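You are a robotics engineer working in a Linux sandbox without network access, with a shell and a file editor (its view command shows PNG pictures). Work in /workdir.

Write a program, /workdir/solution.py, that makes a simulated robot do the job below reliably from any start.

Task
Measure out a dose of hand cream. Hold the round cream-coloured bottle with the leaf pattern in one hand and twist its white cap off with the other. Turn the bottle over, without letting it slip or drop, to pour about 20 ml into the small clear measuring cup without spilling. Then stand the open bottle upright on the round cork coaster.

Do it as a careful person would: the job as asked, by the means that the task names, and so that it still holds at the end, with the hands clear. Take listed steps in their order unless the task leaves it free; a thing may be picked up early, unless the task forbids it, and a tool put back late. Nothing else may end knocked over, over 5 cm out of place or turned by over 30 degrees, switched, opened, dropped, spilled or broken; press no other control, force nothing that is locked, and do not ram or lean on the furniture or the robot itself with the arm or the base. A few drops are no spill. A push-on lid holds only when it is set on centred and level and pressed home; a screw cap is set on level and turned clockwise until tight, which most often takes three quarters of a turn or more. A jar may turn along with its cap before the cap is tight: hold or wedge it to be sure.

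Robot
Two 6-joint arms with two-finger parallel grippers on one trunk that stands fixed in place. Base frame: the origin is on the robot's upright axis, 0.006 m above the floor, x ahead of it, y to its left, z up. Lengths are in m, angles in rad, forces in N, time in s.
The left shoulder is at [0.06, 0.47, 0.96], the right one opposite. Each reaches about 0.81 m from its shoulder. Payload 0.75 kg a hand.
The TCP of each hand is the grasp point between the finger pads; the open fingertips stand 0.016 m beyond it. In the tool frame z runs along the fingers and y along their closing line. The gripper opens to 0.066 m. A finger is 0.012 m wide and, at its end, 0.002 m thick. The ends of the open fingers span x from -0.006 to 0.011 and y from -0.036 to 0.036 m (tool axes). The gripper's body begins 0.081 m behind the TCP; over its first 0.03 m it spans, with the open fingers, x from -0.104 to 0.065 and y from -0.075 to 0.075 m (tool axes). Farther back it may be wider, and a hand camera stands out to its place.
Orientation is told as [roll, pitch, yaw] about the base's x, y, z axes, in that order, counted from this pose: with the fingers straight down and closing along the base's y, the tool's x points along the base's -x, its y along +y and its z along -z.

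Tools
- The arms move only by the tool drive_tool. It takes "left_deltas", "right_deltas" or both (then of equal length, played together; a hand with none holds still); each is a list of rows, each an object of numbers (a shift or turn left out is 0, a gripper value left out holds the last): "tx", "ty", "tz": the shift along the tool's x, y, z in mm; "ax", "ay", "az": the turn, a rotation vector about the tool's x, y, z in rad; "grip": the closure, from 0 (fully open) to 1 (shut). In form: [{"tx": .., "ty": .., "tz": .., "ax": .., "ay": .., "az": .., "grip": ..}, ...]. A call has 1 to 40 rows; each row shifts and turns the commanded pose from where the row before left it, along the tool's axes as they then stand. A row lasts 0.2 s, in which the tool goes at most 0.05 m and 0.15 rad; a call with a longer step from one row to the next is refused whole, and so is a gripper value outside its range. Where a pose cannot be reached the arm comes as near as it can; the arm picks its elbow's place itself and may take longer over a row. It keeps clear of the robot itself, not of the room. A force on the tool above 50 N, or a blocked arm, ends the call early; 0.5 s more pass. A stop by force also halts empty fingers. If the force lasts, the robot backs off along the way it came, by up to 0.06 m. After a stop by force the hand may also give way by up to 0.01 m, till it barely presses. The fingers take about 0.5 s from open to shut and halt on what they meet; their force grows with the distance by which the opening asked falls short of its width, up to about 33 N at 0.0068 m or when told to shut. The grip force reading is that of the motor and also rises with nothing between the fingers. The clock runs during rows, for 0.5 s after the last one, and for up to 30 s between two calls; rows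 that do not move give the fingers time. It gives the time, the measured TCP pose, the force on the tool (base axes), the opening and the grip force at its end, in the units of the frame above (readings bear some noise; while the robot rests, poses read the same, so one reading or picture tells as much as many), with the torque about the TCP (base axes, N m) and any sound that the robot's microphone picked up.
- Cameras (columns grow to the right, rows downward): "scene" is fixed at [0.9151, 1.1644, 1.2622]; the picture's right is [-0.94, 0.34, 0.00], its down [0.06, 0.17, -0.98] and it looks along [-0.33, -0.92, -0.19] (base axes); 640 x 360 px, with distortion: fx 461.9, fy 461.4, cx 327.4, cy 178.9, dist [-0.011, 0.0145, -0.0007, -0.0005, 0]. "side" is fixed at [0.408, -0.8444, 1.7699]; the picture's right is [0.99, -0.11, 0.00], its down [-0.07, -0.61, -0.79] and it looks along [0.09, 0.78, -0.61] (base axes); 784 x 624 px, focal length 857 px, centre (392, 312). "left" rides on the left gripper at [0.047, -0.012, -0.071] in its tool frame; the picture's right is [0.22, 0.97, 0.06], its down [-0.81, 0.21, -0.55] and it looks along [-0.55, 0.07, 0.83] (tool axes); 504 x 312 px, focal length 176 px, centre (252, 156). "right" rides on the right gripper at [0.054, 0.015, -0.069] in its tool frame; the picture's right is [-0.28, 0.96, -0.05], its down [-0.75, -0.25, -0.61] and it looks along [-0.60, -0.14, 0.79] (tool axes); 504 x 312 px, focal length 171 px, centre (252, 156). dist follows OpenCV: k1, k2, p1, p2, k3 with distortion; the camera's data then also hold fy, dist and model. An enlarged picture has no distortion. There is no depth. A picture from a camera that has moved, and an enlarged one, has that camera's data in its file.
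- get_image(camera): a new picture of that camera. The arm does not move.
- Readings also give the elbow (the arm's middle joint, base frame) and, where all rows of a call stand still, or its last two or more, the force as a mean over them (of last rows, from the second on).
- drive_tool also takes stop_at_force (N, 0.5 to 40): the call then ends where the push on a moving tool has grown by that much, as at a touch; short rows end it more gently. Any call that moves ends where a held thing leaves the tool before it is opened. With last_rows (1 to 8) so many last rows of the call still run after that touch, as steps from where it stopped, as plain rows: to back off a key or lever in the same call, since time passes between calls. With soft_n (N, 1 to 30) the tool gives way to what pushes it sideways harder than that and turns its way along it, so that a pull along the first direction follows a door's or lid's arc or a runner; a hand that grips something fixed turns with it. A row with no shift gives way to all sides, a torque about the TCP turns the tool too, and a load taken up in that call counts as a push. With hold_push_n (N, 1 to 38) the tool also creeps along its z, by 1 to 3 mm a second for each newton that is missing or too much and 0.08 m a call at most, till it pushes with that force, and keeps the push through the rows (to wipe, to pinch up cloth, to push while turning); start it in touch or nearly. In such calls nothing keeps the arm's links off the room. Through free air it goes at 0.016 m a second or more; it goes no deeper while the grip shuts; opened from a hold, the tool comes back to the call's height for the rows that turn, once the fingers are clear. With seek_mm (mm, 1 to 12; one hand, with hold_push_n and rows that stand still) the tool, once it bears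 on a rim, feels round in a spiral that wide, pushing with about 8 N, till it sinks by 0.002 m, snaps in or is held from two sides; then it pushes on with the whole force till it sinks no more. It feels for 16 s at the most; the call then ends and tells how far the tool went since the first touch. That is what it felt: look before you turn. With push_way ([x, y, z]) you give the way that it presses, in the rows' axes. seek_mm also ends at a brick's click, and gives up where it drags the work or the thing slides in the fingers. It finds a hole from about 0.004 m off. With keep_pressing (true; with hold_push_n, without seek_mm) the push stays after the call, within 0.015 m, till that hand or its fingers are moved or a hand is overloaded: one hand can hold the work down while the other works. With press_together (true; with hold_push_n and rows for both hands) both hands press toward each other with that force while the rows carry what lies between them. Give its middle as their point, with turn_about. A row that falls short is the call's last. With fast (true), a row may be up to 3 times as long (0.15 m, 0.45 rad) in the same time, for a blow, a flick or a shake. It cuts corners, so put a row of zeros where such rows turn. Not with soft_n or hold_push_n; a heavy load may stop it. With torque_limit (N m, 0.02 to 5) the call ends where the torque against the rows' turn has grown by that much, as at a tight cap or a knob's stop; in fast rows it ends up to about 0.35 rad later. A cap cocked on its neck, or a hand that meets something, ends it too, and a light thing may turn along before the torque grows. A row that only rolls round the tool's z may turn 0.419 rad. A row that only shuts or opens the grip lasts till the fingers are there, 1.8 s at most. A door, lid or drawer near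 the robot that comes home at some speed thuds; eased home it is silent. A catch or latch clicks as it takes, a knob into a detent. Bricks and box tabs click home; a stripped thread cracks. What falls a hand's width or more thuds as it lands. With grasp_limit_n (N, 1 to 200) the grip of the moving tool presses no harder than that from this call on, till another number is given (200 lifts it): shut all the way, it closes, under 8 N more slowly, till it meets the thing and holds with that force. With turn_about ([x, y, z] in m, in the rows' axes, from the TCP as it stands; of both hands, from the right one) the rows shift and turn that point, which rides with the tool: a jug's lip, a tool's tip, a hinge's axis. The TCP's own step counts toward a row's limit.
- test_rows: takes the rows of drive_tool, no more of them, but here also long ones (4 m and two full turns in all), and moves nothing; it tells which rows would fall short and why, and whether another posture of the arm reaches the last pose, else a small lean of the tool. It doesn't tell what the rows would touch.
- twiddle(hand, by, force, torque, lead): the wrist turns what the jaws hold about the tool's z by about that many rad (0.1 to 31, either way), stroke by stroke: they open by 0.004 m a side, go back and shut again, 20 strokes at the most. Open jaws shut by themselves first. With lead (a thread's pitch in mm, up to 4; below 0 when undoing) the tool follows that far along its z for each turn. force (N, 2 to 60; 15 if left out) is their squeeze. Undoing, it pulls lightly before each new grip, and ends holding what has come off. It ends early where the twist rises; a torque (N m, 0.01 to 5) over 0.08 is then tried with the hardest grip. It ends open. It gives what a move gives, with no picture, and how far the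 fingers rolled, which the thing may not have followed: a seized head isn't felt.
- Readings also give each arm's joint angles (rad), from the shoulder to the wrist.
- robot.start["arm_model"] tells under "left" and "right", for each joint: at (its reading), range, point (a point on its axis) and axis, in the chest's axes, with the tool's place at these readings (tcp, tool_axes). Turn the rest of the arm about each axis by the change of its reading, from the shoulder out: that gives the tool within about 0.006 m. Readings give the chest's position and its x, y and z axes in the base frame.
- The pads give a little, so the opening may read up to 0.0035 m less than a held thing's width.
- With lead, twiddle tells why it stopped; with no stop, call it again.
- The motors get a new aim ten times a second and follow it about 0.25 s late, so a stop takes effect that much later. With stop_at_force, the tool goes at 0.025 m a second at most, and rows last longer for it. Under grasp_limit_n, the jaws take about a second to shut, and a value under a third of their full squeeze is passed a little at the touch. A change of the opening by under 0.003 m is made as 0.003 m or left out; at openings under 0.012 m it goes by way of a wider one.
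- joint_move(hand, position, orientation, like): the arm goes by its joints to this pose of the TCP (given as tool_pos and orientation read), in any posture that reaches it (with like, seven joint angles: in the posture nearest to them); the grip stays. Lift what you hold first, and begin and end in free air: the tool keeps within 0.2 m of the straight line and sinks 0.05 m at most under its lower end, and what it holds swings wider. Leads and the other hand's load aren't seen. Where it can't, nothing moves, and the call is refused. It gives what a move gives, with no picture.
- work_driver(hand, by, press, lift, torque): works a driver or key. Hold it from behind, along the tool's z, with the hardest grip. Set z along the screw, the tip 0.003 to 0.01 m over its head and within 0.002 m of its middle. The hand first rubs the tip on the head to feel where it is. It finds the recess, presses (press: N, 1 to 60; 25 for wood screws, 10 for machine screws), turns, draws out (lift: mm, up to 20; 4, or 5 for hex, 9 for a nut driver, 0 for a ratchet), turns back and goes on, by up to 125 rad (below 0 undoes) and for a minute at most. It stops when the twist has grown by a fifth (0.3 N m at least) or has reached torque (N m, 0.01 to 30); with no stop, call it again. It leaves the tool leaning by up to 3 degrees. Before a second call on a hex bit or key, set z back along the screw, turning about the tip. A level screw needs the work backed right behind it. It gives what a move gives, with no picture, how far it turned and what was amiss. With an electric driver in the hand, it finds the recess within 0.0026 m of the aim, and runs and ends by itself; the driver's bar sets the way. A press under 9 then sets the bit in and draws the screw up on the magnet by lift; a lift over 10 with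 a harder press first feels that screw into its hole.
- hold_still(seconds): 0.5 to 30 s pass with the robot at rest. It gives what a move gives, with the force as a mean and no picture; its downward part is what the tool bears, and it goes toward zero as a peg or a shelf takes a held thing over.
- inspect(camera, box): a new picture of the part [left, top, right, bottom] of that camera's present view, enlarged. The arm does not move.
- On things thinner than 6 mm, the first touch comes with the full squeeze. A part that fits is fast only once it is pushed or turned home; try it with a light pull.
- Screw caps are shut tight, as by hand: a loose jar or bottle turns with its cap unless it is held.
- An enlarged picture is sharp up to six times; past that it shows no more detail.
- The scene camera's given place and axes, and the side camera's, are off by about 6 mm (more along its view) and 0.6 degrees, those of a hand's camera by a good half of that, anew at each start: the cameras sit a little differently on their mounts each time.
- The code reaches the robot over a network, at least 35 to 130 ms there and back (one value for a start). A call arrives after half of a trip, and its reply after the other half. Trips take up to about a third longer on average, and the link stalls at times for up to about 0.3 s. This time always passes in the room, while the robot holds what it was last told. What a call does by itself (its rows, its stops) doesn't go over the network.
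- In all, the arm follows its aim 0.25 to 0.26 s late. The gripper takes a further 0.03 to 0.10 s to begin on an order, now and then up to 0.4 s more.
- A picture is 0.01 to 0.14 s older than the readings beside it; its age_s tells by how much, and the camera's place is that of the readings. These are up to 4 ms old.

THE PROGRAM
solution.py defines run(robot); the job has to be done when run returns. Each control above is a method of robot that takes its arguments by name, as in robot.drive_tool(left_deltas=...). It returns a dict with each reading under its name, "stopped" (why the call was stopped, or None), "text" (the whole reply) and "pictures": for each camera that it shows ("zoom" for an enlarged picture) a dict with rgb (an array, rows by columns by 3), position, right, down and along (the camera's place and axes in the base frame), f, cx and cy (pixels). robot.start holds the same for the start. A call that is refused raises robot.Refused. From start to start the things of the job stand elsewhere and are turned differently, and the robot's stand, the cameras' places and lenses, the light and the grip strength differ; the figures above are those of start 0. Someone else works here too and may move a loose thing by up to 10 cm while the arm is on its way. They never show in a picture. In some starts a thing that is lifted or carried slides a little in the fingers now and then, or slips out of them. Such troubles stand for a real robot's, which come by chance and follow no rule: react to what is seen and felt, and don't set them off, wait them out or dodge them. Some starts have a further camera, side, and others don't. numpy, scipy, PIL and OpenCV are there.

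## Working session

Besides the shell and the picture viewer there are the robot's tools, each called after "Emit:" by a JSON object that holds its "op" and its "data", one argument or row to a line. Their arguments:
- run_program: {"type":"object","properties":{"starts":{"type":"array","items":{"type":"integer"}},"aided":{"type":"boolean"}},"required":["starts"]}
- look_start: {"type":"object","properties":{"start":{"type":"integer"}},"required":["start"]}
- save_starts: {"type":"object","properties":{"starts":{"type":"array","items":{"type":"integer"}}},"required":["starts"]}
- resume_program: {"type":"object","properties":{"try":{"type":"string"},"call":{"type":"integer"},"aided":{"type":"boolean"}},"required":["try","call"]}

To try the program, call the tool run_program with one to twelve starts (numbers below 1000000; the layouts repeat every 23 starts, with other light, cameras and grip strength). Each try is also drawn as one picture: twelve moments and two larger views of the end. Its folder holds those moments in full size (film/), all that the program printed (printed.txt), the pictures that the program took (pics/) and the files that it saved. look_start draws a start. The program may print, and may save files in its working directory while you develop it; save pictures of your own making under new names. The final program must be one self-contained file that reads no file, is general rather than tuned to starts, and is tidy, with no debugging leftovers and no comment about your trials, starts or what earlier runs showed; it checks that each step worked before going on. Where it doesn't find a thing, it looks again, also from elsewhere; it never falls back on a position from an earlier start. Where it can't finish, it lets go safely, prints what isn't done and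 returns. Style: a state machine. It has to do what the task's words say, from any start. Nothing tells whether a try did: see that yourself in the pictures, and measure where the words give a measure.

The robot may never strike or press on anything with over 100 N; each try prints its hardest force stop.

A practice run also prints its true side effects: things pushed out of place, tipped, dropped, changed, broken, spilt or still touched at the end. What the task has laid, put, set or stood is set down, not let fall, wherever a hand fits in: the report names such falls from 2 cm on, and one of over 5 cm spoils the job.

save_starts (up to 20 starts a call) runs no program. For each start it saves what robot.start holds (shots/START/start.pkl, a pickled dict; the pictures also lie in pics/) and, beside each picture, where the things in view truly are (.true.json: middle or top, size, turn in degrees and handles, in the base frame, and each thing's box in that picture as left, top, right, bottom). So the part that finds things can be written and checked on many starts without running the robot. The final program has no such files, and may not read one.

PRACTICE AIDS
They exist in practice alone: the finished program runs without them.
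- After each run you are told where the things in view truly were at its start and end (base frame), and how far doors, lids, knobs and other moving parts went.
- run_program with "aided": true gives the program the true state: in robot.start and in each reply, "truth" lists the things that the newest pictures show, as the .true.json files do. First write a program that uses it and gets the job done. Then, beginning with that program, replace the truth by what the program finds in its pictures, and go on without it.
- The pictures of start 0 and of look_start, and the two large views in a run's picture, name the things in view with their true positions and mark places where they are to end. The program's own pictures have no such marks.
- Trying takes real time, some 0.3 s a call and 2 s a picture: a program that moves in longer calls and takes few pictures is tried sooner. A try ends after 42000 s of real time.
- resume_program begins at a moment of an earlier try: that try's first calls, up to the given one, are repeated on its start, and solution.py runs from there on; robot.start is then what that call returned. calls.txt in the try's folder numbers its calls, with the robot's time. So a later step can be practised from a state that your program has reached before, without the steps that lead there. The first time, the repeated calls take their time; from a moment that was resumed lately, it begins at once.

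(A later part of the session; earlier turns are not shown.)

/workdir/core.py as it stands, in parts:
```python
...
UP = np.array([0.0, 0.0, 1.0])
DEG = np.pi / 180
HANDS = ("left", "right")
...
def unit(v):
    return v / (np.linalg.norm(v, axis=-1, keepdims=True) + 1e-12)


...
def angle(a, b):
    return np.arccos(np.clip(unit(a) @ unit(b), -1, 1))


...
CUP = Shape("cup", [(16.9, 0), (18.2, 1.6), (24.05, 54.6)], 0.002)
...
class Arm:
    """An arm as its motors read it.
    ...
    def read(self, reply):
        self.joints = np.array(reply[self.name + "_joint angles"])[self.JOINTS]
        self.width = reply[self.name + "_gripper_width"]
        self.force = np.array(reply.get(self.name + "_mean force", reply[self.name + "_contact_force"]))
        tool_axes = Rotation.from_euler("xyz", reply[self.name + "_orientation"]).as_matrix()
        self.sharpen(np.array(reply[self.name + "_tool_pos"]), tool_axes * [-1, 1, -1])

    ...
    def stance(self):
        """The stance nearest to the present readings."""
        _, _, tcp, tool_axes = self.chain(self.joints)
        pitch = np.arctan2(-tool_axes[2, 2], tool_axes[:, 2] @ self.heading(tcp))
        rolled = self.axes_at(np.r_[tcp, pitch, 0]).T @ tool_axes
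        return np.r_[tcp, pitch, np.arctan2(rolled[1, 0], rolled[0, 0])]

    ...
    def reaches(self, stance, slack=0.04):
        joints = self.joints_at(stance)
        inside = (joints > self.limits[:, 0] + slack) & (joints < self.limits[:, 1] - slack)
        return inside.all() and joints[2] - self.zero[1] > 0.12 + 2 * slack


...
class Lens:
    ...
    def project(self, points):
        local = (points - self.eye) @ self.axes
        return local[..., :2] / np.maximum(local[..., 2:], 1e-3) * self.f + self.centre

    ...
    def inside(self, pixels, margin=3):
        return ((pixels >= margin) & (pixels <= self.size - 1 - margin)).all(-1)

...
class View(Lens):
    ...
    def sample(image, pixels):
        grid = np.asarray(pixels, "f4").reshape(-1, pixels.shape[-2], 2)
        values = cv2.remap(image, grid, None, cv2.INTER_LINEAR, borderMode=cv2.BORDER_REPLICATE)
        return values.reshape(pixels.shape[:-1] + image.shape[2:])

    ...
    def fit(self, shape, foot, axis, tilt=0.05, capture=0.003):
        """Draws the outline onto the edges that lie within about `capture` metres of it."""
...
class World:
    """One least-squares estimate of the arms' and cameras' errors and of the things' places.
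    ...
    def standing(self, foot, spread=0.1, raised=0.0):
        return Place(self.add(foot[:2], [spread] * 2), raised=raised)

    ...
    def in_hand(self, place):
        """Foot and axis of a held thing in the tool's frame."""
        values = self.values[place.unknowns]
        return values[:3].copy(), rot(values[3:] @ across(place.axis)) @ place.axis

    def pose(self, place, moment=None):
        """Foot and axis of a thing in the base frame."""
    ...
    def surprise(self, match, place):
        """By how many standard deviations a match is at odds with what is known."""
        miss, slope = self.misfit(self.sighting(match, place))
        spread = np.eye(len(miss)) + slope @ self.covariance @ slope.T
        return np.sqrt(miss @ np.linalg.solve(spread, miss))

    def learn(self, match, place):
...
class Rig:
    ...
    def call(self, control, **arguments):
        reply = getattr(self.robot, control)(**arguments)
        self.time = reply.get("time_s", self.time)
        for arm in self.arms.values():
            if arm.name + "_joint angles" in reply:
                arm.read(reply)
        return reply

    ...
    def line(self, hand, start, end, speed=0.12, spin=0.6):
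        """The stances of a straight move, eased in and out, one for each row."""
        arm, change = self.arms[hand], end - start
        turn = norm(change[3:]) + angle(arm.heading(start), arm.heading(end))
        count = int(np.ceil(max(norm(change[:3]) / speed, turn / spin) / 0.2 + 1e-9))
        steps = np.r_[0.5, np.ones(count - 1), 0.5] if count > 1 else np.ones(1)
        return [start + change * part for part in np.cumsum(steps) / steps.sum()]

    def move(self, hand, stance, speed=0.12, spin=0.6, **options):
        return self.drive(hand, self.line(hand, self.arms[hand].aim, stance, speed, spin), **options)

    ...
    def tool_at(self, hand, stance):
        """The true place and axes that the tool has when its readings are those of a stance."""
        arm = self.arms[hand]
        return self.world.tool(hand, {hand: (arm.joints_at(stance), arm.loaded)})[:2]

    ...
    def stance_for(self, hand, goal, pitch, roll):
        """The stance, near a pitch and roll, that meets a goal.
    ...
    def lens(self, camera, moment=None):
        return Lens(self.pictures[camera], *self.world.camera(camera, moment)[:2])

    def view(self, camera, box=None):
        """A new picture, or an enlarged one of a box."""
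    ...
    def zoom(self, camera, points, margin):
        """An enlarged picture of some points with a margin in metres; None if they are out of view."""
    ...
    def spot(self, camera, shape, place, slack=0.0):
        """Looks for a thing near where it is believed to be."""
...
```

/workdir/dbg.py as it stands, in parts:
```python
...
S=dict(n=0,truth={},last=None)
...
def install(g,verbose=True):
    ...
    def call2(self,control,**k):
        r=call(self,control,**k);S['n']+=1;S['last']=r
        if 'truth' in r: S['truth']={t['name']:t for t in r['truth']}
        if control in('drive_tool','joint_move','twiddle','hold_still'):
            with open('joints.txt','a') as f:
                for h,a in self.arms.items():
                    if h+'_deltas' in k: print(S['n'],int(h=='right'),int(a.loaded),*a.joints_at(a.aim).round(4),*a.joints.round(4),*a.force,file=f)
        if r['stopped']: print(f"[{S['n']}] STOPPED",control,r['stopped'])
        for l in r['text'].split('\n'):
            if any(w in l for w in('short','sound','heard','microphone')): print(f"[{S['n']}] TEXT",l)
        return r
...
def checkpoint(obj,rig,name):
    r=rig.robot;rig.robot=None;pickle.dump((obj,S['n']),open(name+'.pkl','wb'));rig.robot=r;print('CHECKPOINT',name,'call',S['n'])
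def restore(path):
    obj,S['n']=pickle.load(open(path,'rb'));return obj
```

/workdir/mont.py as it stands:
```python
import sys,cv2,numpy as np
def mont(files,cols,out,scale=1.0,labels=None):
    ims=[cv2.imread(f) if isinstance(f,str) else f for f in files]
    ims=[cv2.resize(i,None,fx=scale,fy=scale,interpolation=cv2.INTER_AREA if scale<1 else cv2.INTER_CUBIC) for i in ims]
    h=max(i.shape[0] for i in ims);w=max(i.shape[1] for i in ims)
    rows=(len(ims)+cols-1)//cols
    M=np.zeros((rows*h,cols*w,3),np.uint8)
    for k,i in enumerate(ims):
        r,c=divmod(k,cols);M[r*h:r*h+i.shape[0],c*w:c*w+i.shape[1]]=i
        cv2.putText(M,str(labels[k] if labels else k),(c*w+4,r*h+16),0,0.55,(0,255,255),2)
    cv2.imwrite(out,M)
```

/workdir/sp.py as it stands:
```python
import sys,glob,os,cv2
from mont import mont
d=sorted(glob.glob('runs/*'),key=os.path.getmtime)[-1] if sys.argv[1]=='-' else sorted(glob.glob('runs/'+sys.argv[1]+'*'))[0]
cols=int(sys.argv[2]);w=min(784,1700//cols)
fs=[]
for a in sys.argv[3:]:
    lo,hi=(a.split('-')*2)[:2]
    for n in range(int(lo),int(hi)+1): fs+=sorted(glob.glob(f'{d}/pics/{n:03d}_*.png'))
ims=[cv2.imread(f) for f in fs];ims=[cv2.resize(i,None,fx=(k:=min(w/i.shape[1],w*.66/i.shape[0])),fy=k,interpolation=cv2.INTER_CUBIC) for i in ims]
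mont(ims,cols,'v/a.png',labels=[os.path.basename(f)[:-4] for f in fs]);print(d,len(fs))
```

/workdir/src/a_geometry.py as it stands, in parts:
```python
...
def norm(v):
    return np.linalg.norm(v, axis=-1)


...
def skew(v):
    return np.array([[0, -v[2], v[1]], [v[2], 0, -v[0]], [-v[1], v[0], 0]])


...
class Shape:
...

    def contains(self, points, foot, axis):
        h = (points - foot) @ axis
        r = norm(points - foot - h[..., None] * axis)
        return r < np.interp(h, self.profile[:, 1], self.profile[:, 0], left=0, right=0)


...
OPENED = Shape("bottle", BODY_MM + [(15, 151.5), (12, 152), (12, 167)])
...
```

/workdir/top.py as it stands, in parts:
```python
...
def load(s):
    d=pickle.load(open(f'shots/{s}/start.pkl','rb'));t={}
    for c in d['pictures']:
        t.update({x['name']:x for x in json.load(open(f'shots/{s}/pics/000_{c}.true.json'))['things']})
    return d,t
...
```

View /workdir/v/a.png

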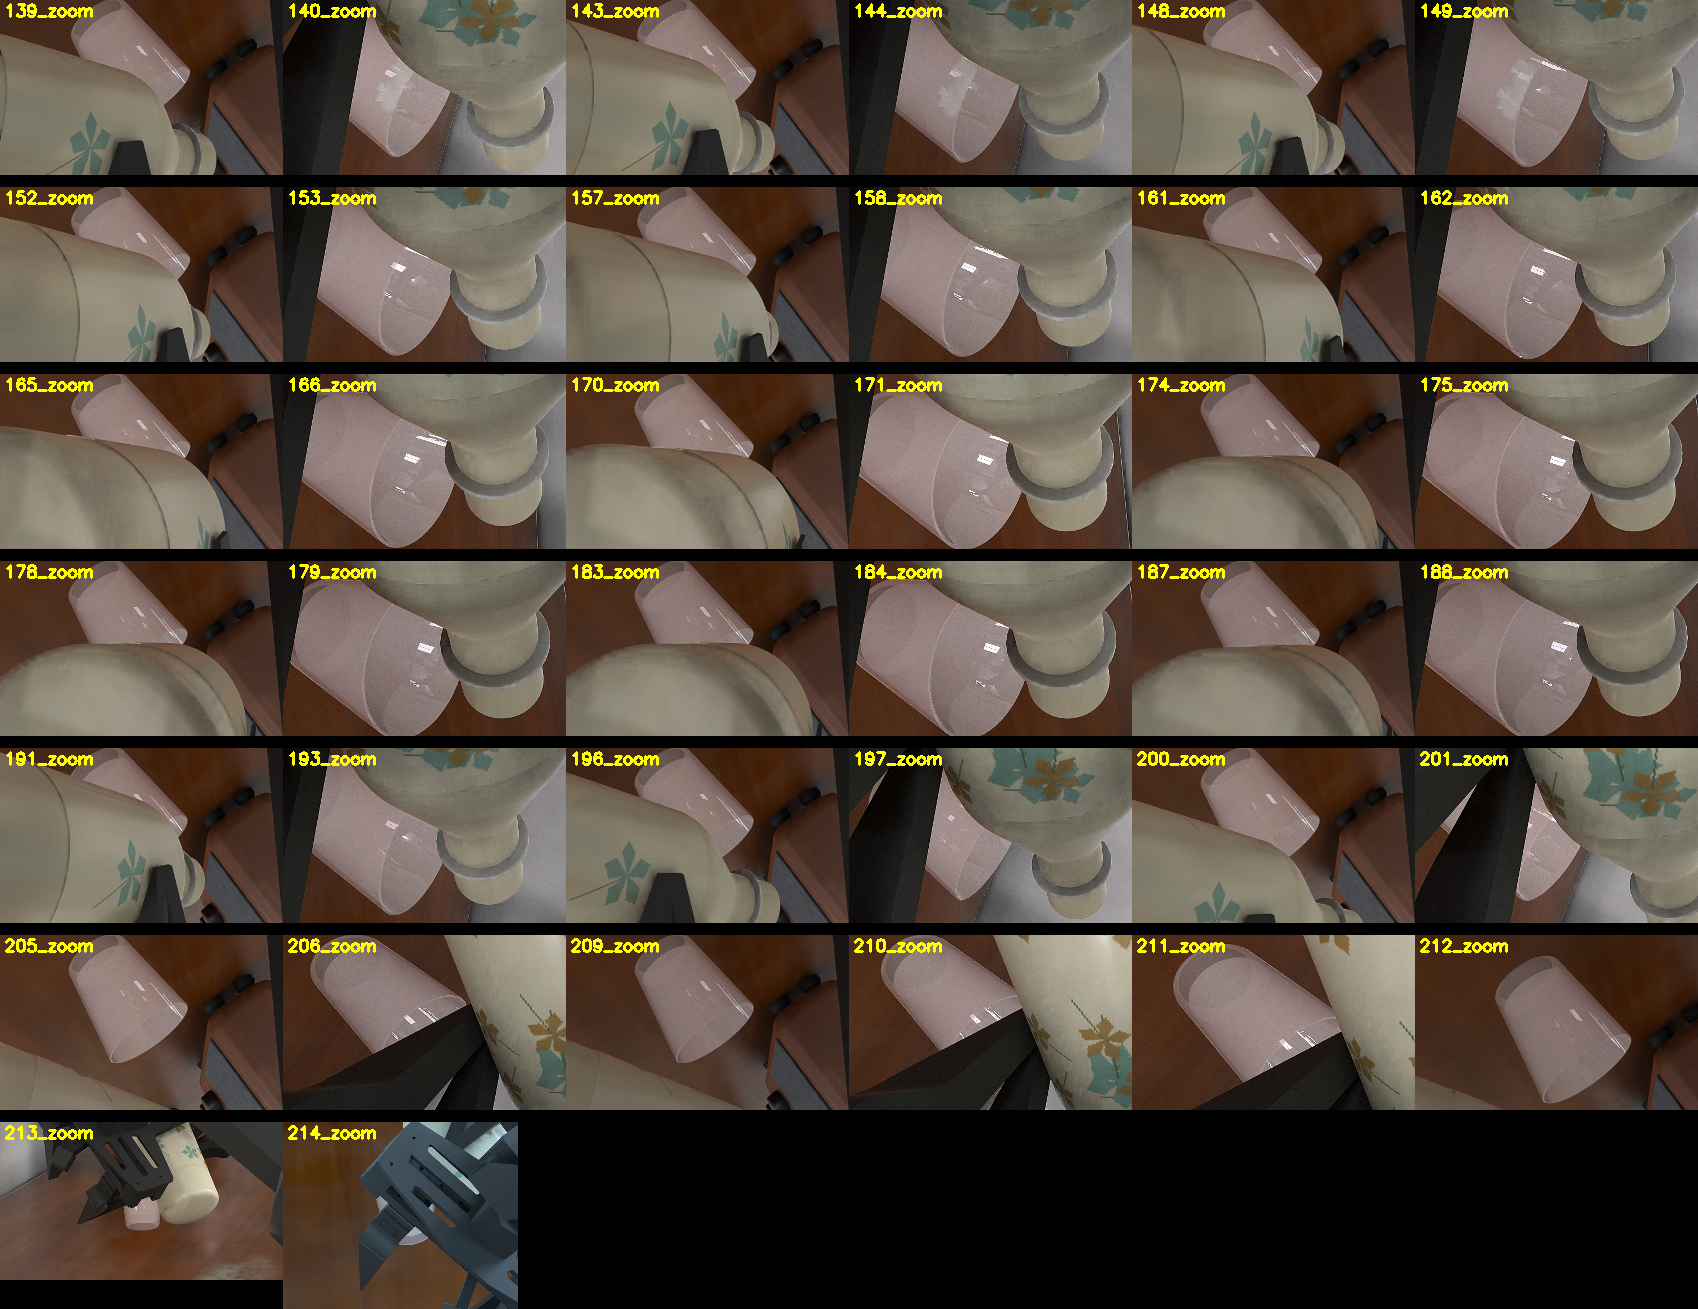

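```bash
cd /workdir && for r in 009 010 011 012 013 014; do d=$(ls -d runs/${r}_*); echo $d $(stat -c %y $d/solution.py | cut -c12-19) first pic $(ls -tr $d/pics/*.png | head -1 | xargs stat -c %y | cut -c12-19) end $(stat -c %y $d/film.png | cut -c12-19); done; for r in 012 013 014; do echo; ls -l --time-style=+%T runs/${r}_start1/pics/*.png runs/${r}_start1/dbg/* | awk '{n=split($7,a,"/"); printf "%s %s | ", substr(a[n],1,3), $6}'; done
```

```text
runs/009_start1 17:59:18 first pic 00:00:00 end 00:00:00
runs/010_start1 18:07:53 first pic 00:00:00 end 00:00:00
runs/011_start1 18:14:25 first pic 00:00:00 end 00:00:00
runs/012_start1 18:19:32 first pic 00:00:00 end 00:00:00
runs/013_start1 18:39:27 first pic 00:00:00 end 00:00:00
runs/014_start1 19:52:06 first pic 00:00:00 end 00:00:00

107 18:23:30 | 108 18:23:31 | 109 18:23:33 | 121 00:00:00 | 128 00:00:00 | 129 00:00:00 | 130 00:00:00 | 131 00:00:00 | 132 00:00:00 | 136 00:00:00 | 137 00:00:00 | 140 00:00:00 | 141 00:00:00 | 145 00:00:00 | 146 00:00:00 | 149 00:00:00 | 150 00:00:00 | 153 00:00:00 | 154 00:00:00 | 158 00:00:00 | 159 00:00:00 | 162 00:00:00 | 163 00:00:00 | 164 00:00:00 | 168 00:00:00 | 169 00:00:00 | 172 00:00:00 | 173 00:00:00 | 176 00:00:00 | 177 00:00:00 | 181 00:00:00 | 182 00:00:00 | 183 00:00:00 | 186 00:00:00 | 187 00:00:00 | 190 00:00:00 | 192 00:00:00 | 194 00:00:00 | 195 00:00:00 | 
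112 18:43:09 | 133 00:00:00 | 134 00:00:00 | 141 00:00:00 | 142 00:00:00 | 144 00:00:00 | 147 00:00:00 | 148 00:00:00 | 149 00:00:00 | 152 00:00:00 | 153 00:00:00 | 154 00:00:00 | 158 00:00:00 | 159 00:00:00 | 160 00:00:00 | 163 00:00:00 | 164 00:00:00 | 165 00:00:00 | 169 00:00:00 | 170 00:00:00 | 171 00:00:00 | 174 00:00:00 | 175 00:00:00 | 176 00:00:00 | 179 00:00:00 | 180 00:00:00 | 181 00:00:00 | 185 00:00:00 | 186 00:00:00 | 187 00:00:00 | 190 00:00:00 | 191 00:00:00 | 192 00:00:00 | 196 00:00:00 | 197 00:00:00 | 198 00:00:00 | 201 00:00:00 | 202 00:00:00 | 203 00:00:00 | 206 00:00:00 | 207 00:00:00 | 208 00:00:00 | 210 00:00:00 | 211 00:00:00 | 212 00:00:00 | 
111 19:56:01 | 112 19:56:03 | 132 00:00:00 | 133 00:00:00 | 134 00:00:00 | 139 00:00:00 | 140 00:00:00 | 143 00:00:00 | 144 00:00:00 | 148 00:00:00 | 149 00:00:00 | 152 00:00:00 | 153 00:00:00 | 157 00:00:00 | 158 00:00:00 | 161 00:00:00 | 162 00:00:00 | 165 00:00:00 | 166 00:00:00 | 170 00:00:00 | 171 00:00:00 | 174 00:00:00 | 175 00:00:00 | 178 00:00:00 | 179 00:00:00 | 183 00:00:00 | 184 00:00:00 | 187 00:00:00 | 188 00:00:00 | 191 00:00:00 | 193 00:00:00 | 196 00:00:00 | 197 00:00:00 | 200 00:00:00 | 201 00:00:00 | 205 00:00:00 | 206 00:00:00 | 209 00:00:00 | 210 00:00:00 | 211 00:00:00 | 212 00:00:00 | 213 00:00:00 | 214 00:00:00 | 
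```

```bash
cd /workdir && sed -n '111,124p' runs/013_start1/calls.txt | tr '\n' '|'; head -5 runs/013_start1/joints.txt; python3 - <<'E'
s=open('dbg.py').read()
s=s.replace("r=call(self,control,**k);S['n']+=1;S['last']=r","t0=time.time();r=call(self,control,**k);S['n']+=1;S['last']=r\n        with open('wall.txt','a') as f: print(S['n'],control,self.time,'%.1f'%(time.time()-t0),file=f)")
open('dbg.py','w').write(s)
E
cat > solution.py <<'E'
import sys; sys.path.insert(0,'/workdir')
import core,dbg,time
from core import *
from dbg import show,truth
dbg.install(vars(core))
def run(robot):
    rig,th,held=dbg.restore('/workdir/runs/012_start1/pour.pkl');rig.robot=robot;W=rig.world;dbg.S['n']=110
    P,Q='right','left';p,q=rig.arms[P],rig.arms[Q]
    def look(cam,shape,place):
        m=rig.spot(cam,shape,place)
        if m.seen>.5 and m.share>.6 and W.surprise(m,place)<10: W.learn(m,place)
    def go(h,goal,pitch,roll,**k):
        a=rig.arms[h];s=rig.stance_for(h,goal,pitch,roll);t=s+a.aim-a.stance();assert a.reaches(t);rig.move(h,t,**k)
    th['cup']=CUP,W.standing(np.array([.638,-.158]),.005);look(Q,*th['cup'])
    C=W.pose(th['cup'][1])[0]
    f,u=W.in_hand(held);pit=22*DEG
    def rollfor(t):
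        rs=np.arange(30,170.,10)*DEG;return np.interp(t*DEG,[angle(rig.tool_at(P,np.r_[C+UP*.1,pit,r])[1]@u,UP) for r in rs],rs)
    def tilt(t,**k):
        go(P,(f+u*.167,C+UP*max(.09,.167*np.cos(t*DEG)+.055),None,None),pit,rollfor(t),**k);print(dbg.S['n'],rig.time,'tilt',dbg.S['truth']['hand cream bottle']['tilt'])
    pts=np.array([C,C+UP*.09]);vs=[];flow=0
    for t in(100,106,112):
        tilt(70);tilt(t);rig.call('hold_still',seconds=.5);ref=rig.zoom(P,pts,.015);vs.append((rig.time,ref))
        i=0
        while flow<4 and(i<6 or flow):
            i+=1;rig.call('hold_still',seconds=.5);v=rig.zoom(P,pts,.015);vs.append((rig.time,v))
            g=C+np.stack(np.meshgrid(*[np.linspace(-.01,.01,7)]*2,np.linspace(.01,.06,25)),-1).reshape(-1,3)
            a,b=[w.sample(w.lab,w.project(g))[:,1] for w in(ref,v)];sh=np.mean(a-b>6);print(dbg.S['n'],rig.time,'change %.2f'%sh,flush=True)
            cv2.imwrite(f"dbg/{dbg.S['n']}_p.jpg",v.rgb[...,::-1])
            if flow or sh>.1:flow+=1
        if flow:break
    tilt(70,spin=.7,speed=.2);vs.append((rig.time,rig.zoom(P,pts,.015),rig.zoom(Q,pts,.03)))
    tilt(45);vs.append((rig.time,rig.view(P),rig.view(Q)))
    pts=np.array([C,C+UP*.055])
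    vs.append([rig.zoom(c,pts,.02) for c in(P,Q,'scene')])
    rig.call('hold_still',seconds=2)
    vs.append([rig.zoom(c,pts,.02) for c in(P,Q)])
    dbg.checkpoint((rig,th,held,vs),rig,'poured')
E
```

```text
111 117.6 s get_image|112 117.7 s inspect|113 119.2 s drive_tool|114 120.8 s drive_tool|115 122.4 s drive_tool|116 123.8 s drive_tool|117 125.4 s hold_still|118 125.4 s inspect|119 125.5 s inspect|120 125.6 s inspect|121 127.0 s drive_tool|122 128.5 s hold_still|123 128.6 s inspect|124 128.7 s inspect|113 1 1 0.6165 0.5825 1.551 0.0 -0.3934 1.2264 0.6147 0.5893 1.5739 -0.0123 -0.3804 1.2326 -13.4 -9.5 2.5
114 1 1 0.6218 0.5508 1.5026 0.0 -0.3157 1.5751 0.6189 0.5889 1.5248 -0.0073 -0.3172 1.5726 -3.6 -3.6 -7.6
115 1 1 0.612 0.4995 1.4168 0.0 -0.1949 2.0159 0.6154 0.5542 1.4422 -0.0019 -0.2026 2.0107 -0.6 0.0 -12.5
116 1 1 0.6072 0.5335 1.5084 0.0 -0.4042 2.0136 0.6091 0.5546 1.5123 -0.0126 -0.3955 2.0257 5.3 5.4 1.4
121 1 1 0.6024 0.5646 1.5132 0.0 -0.4 2.0935 0.6081 0.5755 1.5188 0.0066 -0.3993 2.0798 0.4 0.7 3.1
```

Emit:
{"op": "resume_program", "data": {
  "try": "012_start1",
  "call": 110,
  "aided": true
}}

```text
start 1: the program ran to its end; ended at 158 s after 57 calls; force stops 0; side effects: cream pump tipped; cream pump is still touched; picture: runs/015_start1/film.png
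truly, at the start (base frame, m): hand cream bottle middle [0.473, -0.033, 0.962], turned -23.0 degrees; measuring cup middle [0.62, -0.16, 0.906], turned 147.0 degrees; cork coaster middle [0.703, 0.116, 0.88], turned 76.0 degrees; lid middle [0.473, -0.033, 1.041], turned -23.0 degrees
truly, at the end (base frame, m): hand cream bottle middle [0.598, -0.109, 0.996], turned -48.0 degrees; measuring cup middle [0.637, -0.16, 0.906], turned 138.0 degrees; cork coaster middle [0.703, 0.116, 0.88], turned 76.0 degrees; second sideboard drawer middle [0.524, 0.071, 0.74], slid to 0.0 (shut 0.0, open 0.288); lid middle [0.566, 0.287, 0.886], turned -168.0 degrees; third sideboard drawer middle [0.555, -0.353, 0.74], slid to 0.0 (shut 0.0, open 0.288); radio middle [0.748, -0.488, 0.974], turned -91.0 degrees; radio volume knob middle [0.696, -0.539, 0.934], turned to 0.0 degrees (shut 0.0, open 270.0)
truly, parts that move: second sideboard drawer slides from 0 (shut) to 288 (open) mm: 0 at the start, 0 to 0 on the way, 0 at the end; third sideboard drawer slides from 0 (shut) to 288 (open) mm: 0 at the start, 0 to 0 on the way, 0 at the end; radio volume knob turns from 0 (shut) to 270 (open) degrees: 0 at the start, 0 to 0 on the way, 0 at the end
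   [111] spot left cup share 0.96 seen 0.96 surprise 0.9 doubt 4.9 moved [ 2.9  1.3 -0.7]
112 119.1 tilt 69
113 120.9 tilt 100
117 123.1 change 0.00
119 124.2 change 0.00
121 125.3 change 0.00
123 126.5 change 0.00
125 127.6 change 0.00
127 128.7 change 0.00
128 130.7 tilt 70
129 132.7 tilt 105
133 134.9 change 0.00
135 136.0 change 0.00
137 137.1 change 0.00
139 138.2 change 0.00
141 139.4 change 0.00
143 140.5 change 0.00
144 142.6 tilt 70
145 144.8 tilt 112
149 147.0 change 0.16
151 148.1 change 0.22
153 149.2 change 0.30
155 150.3 change 0.36
156 152.5 tilt 70
159 154.9 tilt 44
CHECKPOINT poured call 167
```

```bash
cd /workdir; cat runs/015_start1/wall.txt | tr '\n' '|'; python3 sp.py 015 5 134-260
```

```text
111 inspect 117.1 0.8|112 drive_tool 119.1 32.0|113 drive_tool 120.9 127.2|114 hold_still 122.0 59.2|115 inspect 122.0 2.0|116 hold_still 123.1 4.1|117 inspect 123.1 1.0|118 hold_still 124.2 4.2|119 inspect 124.2 2.0|120 hold_still 125.3 4.5|121 inspect 125.3 1.5|122 hold_still 126.5 4.0|123 inspect 126.5 1.1|124 hold_still 127.6 4.2|125 inspect 127.6 1.1|126 hold_still 128.7 4.2|127 inspect 128.7 1.2|128 drive_tool 130.7 141.0|129 drive_tool 132.7 157.0|130 hold_still 133.8 48.6|131 inspect 133.8 1.8|132 hold_still 134.9 4.4|133 inspect 134.9 1.2|134 hold_still 136.0 4.9|135 inspect 136.0 1.1|136 hold_still 137.1 4.8|137 inspect 137.1 1.2|138 hold_still 138.2 4.5|139 inspect 138.2 1.2|140 hold_still 139.4 4.6|141 inspect 139.4 1.2|142 hold_still 140.5 5.0|143 inspect 140.5 1.9|144 drive_tool 142.6 161.0|145 drive_tool 144.8 172.4|146 hold_still 145.8 121.3|147 inspect 145.8 7.5|148 hold_still 147.0 129.0|149 inspect 147.0 9.1|150 hold_still 148.1 121.5|151 inspect 148.1 7.7|152 hold_still 149.2 131.9|153 inspect 149.2 8.3|154 hold_still 150.3 139.8|155 inspect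 150.3 9.0|156 drive_tool 152.5 267.5|157 inspect 152.5 9.0|158 inspect 152.5 8.9|159 drive_tool 154.9 191.7|160 get_image 154.9 2.9|161 get_image 154.9 1.7|162 inspect 154.9 2.1|163 inspect 154.9 2.0|164 inspect 154.9 2.0|165 hold_still 157.8 11.8|166 inspect 157.8 2.4|167 inspect 157.8 1.5|runs/015_start1 29
```

View /workdir/v/a.png

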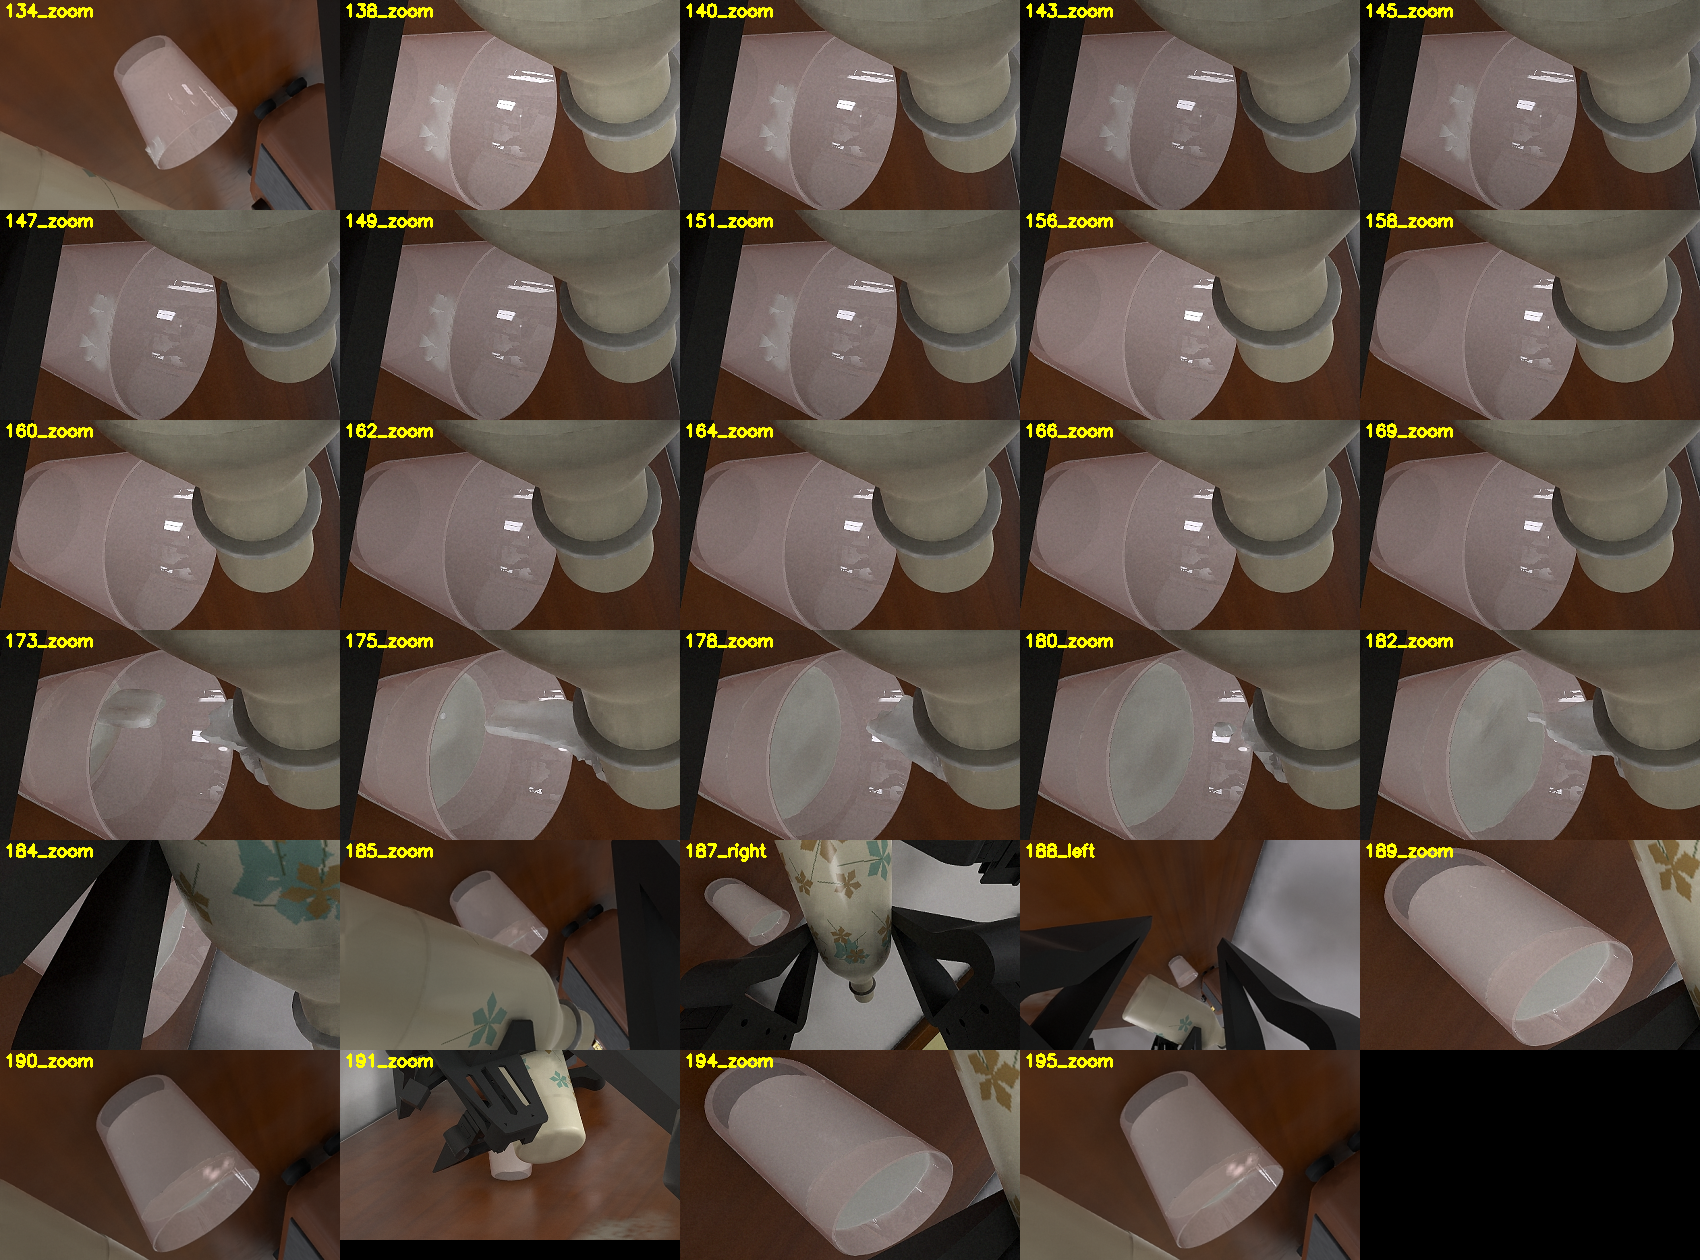

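```bash
cd /workdir && cat > t11.py <<'E'
import pickle,os,numpy as np,cv2
from core import *
from mont import mont
from top import load
np.set_printoptions(precision=1,suppress=True,linewidth=200)
M={h:[] for h in HANDS}
for s in os.listdir('shots'):
    d,t=load(s);arms={h:Arm(h,d) for h in HANDS};W=World(arms,d['pictures'])
    for h in HANDS:M[h].append(np.r_[W.mounts[h][0]*1e3,W.mounts[h][1][:,2]*100,W.mounts[h][1][:,0]*100,d['pictures'][h]['f']])
for h in HANDS:print(h,np.min(M[h],0),'\n    ',np.max(M[h],0))
(rig,th,held,vs),n=pickle.load(open('runs/015_start1/poured.pkl','rb'))
C=rig.world.pose(th['cup'][1])[0]
views=[vs[0][1],vs[8][1]]+[v[1] for v in vs[14:19]]+list(vs[-1])
ims=[]
for v in views:
    m=v.fit(CUP,C,UP,.003);print(m.share,m.seen,(m.foot-C)*1e3,(v.eye-C)*1e3)
    lab=v.lab;c=v.sample(lab,v.project(C+np.outer(np.linspace(.01,.04,20),UP))).mean(0)
    e=np.clip(128+(lab-c)*[7,10,10],0,255).astype('u1')
    im=v.rgb[...,::-1].copy()
    for h in(.007,.025,.0546):
        a=np.linspace(0,6.28,60);r=.018+h*.11
        for u in v.project(m.foot+np.c_[r*np.cos(a),r*np.sin(a),a*0+h]):cv2.circle(im,tuple(u.round().astype(int)),1,(0,255,0),-1)
    ims+=[im,cv2.cvtColor(e[...,0],8),cv2.cvtColor(e[...,1],8)]
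mont([ims[3*i+j] for i in(1,2,3,4,7) for j in range(3)],3,'v/a.png',.9)
E
python3 t11.py
```

```text
left [ 42.9 -19.5 -74.8 -65.1   7.5  74.7  14.8  93.6 -10.3 165.7] 
     [ 56.6  -5.7 -68.3 -49.3  23.2  85.   35.3  98.9  10.2 206.7]
right [ 44.8   6.2 -73.6 -64.8 -22.8  74.9 -36.6  93.   -7.7 165.3] 
     [ 59.1  20.1 -67.1 -50.6  -7.4  84.8 -14.6  98.9  10.4 209.5]
0.6448598130841121 0.575 [-2.8 -1.5 -1.5] [-103.1   78.3  150.5]
0.6448598130841121 0.575 [-2.9 -1.7 -1.6] [-98.6  77.8 158.5]
0.7525773195876289 0.6083333333333333 [-2.9 -1.7 -1.8] [-89.   71.8 182.3]
0.7395833333333334 0.5916666666666667 [-3.  -1.7 -1.7] [-89.   71.8 182.4]
0.6979166666666666 0.5583333333333333 [-3.  -1.7 -1.7] [-89.   71.8 182.4]
0.75 0.6 [-3.  -1.7 -1.7] [-89.   71.8 182.5]
0.75 0.6 [-3.  -1.7 -1.7] [-89.   71.8 182.5]
1.0 1.0 [-2.8 -1.9 -1.9] [-128.2   36.9  117.9]
1.0 1.0 [-0.1  0.9  0.3] [-35.6 263.3 131.8]
```

View /workdir/v/a.png

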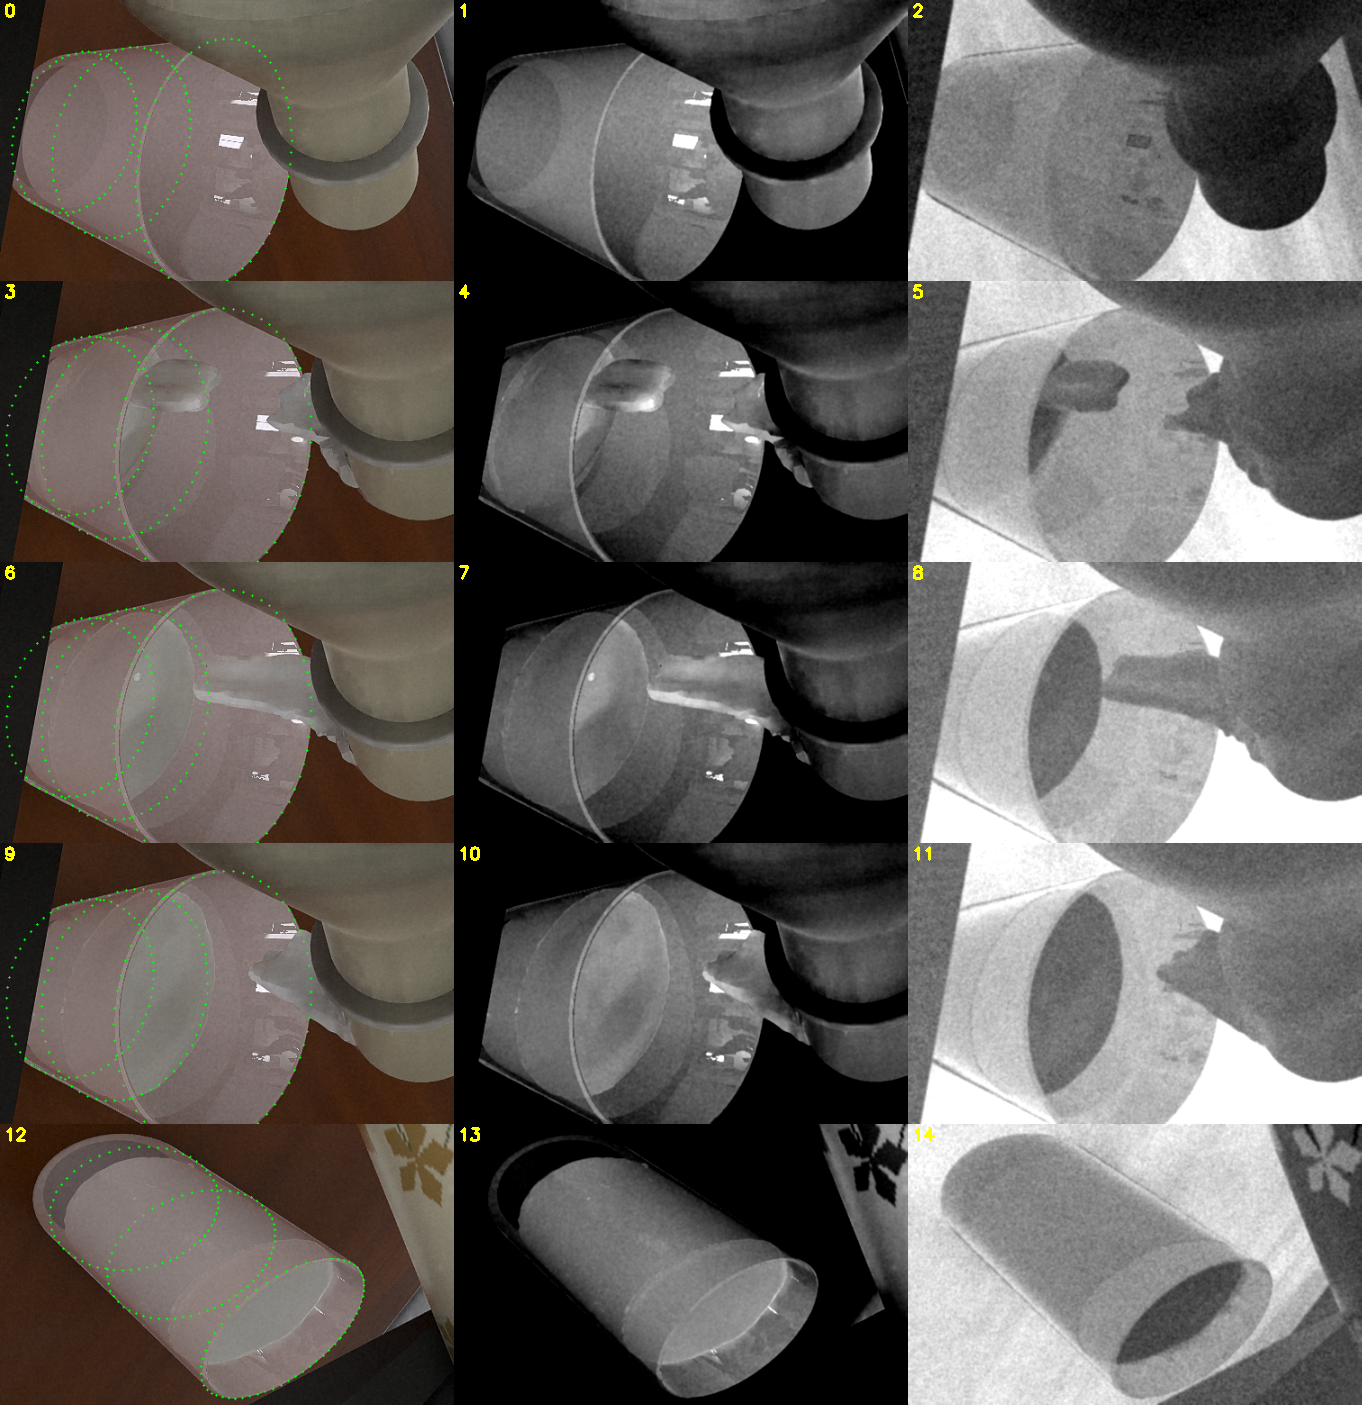

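```bash
cd /workdir && cat > t12.py <<'E'
import pickle,os,numpy as np,cv2
from core import *
from mont import mont
np.set_printoptions(precision=1,suppress=True,linewidth=200)
(rig,th,held,vs),n=pickle.load(open('runs/015_start1/poured.pkl','rb'))
C=rig.world.pose(th['cup'][1])[0]
(_,_,_,v0),n=pickle.load(open('runs/014_start1/poured.pkl','rb'))
views=[v0[-1][0],v0[-1][1],vs[8][1],vs[15][1],vs[-1][0],vs[-1][1]]
ims=[]
for v in views:
    m=v.fit(CUP,C,UP,.003,.004);to=unit((v.eye-m.foot)*[1,1,0]);sd=np.cross(UP,to)
    a=np.linspace(-np.pi/2,1.5*np.pi,500);h=np.arange(.058,-.002,-.0002)
    r=.0172+h*.11
    pts=m.foot+h[:,None,None]*UP+r[:,None,None]*(np.outer(np.cos(a),to)+np.outer(np.sin(a),sd))
    u=v.sample(v.lab,v.project(pts));c=np.median(u,(0,1));e=np.clip(128+(u-c)*[7,10,10],0,255).astype('u1')
    im=cv2.cvtColor(e[...,0],8)
    for k in range(0,56,5):cv2.line(im,(120,290-5*k),(130,290-5*k),(0,255,0));cv2.line(im,(370,290-5*k),(380,290-5*k),(0,255,0))
    ims.append(im)
mont(ims,3,'v/a.png')
E
python3 t12.py
```

```text
(no output)
```

View /workdir/v/a.png

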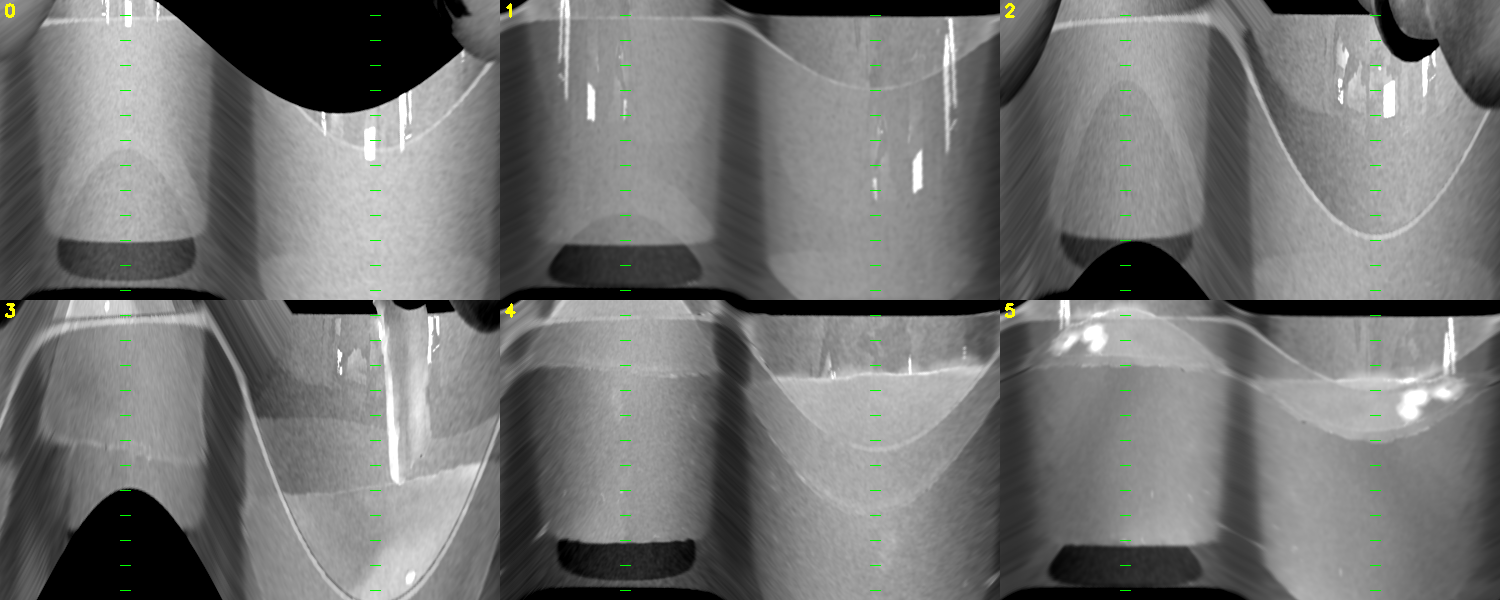

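```bash
cd /workdir && cat > src/f_gauge.py <<'E'


# ---------------------------------------------------------------------------- the level in the cup

class Gauge:
    """Reads the cream's level where it meets the cup's far wall, seen through the opening.

    The wood tints the clear wall red; the cream is as pale as the bottle's neck.
    """
    HEIGHTS = np.arange(0.0085, 0.0525, 0.00025)
    RADII = 0.01635 + 0.137 * (HEIGHTS - HEIGHTS[0])
    MILLILITRES = np.r_[0, np.cumsum(np.pi * RADII[1:] * RADII[:-1] * np.diff(HEIGHTS))] * 1e6
    RIM_RADIUS = 0.0218

    def __init__(self, lens, cup, bottle):
        away = unit((cup - lens.eye) * [1, 1, 0])
        turns = np.linspace(-1.25, 1.25, 41)
        spokes = np.outer(np.cos(turns), away) + np.outer(np.sin(turns), skew(UP) @ away)
        wall = cup + self.HEIGHTS[:, None, None] * UP + self.RADII[:, None, None] * spokes
        rays = lens.eye - wall
        at_rim = wall + rays * ((cup[2] + CUP.height - wall[..., 2]) / rays[..., 2])[..., None]
        on_the_way = wall[::4, :, None] + rays[::4, :, None] * np.linspace(0.1, 0.8, 30)[:, None]
        hidden = OPENED.contains(on_the_way, *bottle, margin=0.003).any(-1).repeat(4, 0)
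        self.pixels = lens.project(wall)
        self.open = (norm((at_rim - cup)[..., :2]) < self.RIM_RADIUS) & lens.inside(self.pixels) & ~hidden
        self.neck = lens.project(bottle[0] + np.outer(np.linspace(0.135, 0.165, 20), bottle[1]))

    def least(self):
        """The smallest amount that shows in this view."""
        wide = self.open.sum(1) >= 16
        return self.MILLILITRES[wide.argmax() if wide.any() else -1]

    def read(self, view):
        """The amount in ml (None while no level shows), and the share of the wall that cream covers."""
        rgb = cv2.GaussianBlur(view.rgb.astype("f4"), (0, 0), 1.5) + 4
        redness = np.log(rgb[..., 0] / rgb[..., 1])
        wall, pale = view.sample(redness, self.pixels), np.median(view.sample(redness, self.neck))
        light = view.sample(rgb, self.pixels)[..., 1]
        if self.open.sum() < 200:
            return None, 0.0
        usual = np.percentile(light[self.open], 70)
        shown = self.open & (light > 0.5 * usual) & (light < 1.6 * usual)
        tinted = np.percentile(wall[shown], 80)
        cream = np.clip((0.6 * pale + 0.4 * tinted - 0.01 - wall) / 0.03, -1, 1) * shown
        self.trace = pale, tinted, cream
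        score = np.cumsum(cream, axis=0)
        top, wet = score.argmax(0), score.max(0) > 3
        covered = (cream > 0.5).sum() / shown.sum()
        if wet.sum() < 10:
            return None, covered
        level = int(np.percentile(top[wet], 35))
        telling = shown[max(level - 6, 0)]
        if (wet & telling).sum() < max(10, 0.8 * telling.sum()):
            return None, covered
        near = wet & (np.abs(top - level) < 16)
        return self.MILLILITRES[top[near]].mean(), covered
E
python3 - <<'E'
s=open('/workdir/src/a_geometry.py').read()
s=s.replace("""    def contains(self, points, foot, axis):""","""    def contains(self, points, foot, axis, margin=0.0):""")
s=s.replace("self.profile[:, 0], left=0, right=0)","self.profile[:, 0] + margin, left=0, right=0)")
open('/workdir/src/a_geometry.py','w').write(s)
E
cat src/[a-f]_*.py > core.py; cat > t13.py <<'E'
import pickle,os,numpy as np,cv2,time
from core import *
from mont import mont
(rig,th,held,vs),n=pickle.load(open('runs/015_start1/poured.pkl','rb'));W=rig.world
C=W.pose(th['cup'][1])[0];ims=[]
for t,v in [vs[0],vs[8]]+vs[14:19]+[(0,vs[-1][0])]:
    m=v.fit(CUP,C,UP,.003,.004);t0=time.time();g=Gauge(v,m.foot,W.pose(held,v.moment)[:2]);t1=time.time();r=g.read(v)
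    print(t,r,g.least(),g.trace[:2],t1-t0,time.time()-t1)
    ims.append(cv2.cvtColor(cv2.resize((128+127*g.trace[2][::-1]).astype('u1'),(205,352),interpolation=0),8))
mont(ims,8,'v/a.png')
E
python3 t13.py
```

```text
122.0 (None, np.float64(0.007435968052877995)) 12.150059734021067 (np.float32(0.0472517), np.float32(0.12216272)) 0.004923343658447266 0.0025331974029541016
134.9 (None, np.float64(0.009997222993612885)) 8.385968957805913 (np.float32(0.05224193), np.float32(0.13424358)) 0.003961324691772461 0.0019769668579101562
145.8 (None, np.float64(0.08231143961028053)) 0.0 (np.float32(0.05459875), np.float32(0.12325771)) 0.004166603088378906 0.0021064281463623047
147.0 (np.float64(12.582001144224092), np.float64(0.4275677484108397)) 0.0 (np.float32(0.05499957), np.float32(0.11675252)) 0.0042378902435302734 0.002074003219604492
148.1 (np.float64(20.441991709628404), np.float64(0.511693952555964)) 0.0 (np.float32(0.053416036), np.float32(0.114553384)) 0.004439115524291992 0.002060413360595703
149.2 (np.float64(26.71321791486961), np.float64(0.626843163538874)) 0.0 (np.float32(0.058084838), np.float32(0.11050559)) 0.0042572021484375 0.002105712890625
150.3 (np.float64(31.142495702242403), np.float64(0.7390361847590462)) 0.0 (np.float32(0.059283294), np.float32(0.09905652)) 0.004324436187744141 0.002130270004272461
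0 (np.float64(39.26921021579081), np.float64(0.49636048526863086)) 24.480638854555384 (np.float32(0.016102504), np.float32(0.11698464)) 0.004318952560424805 0.002112150192260742
```

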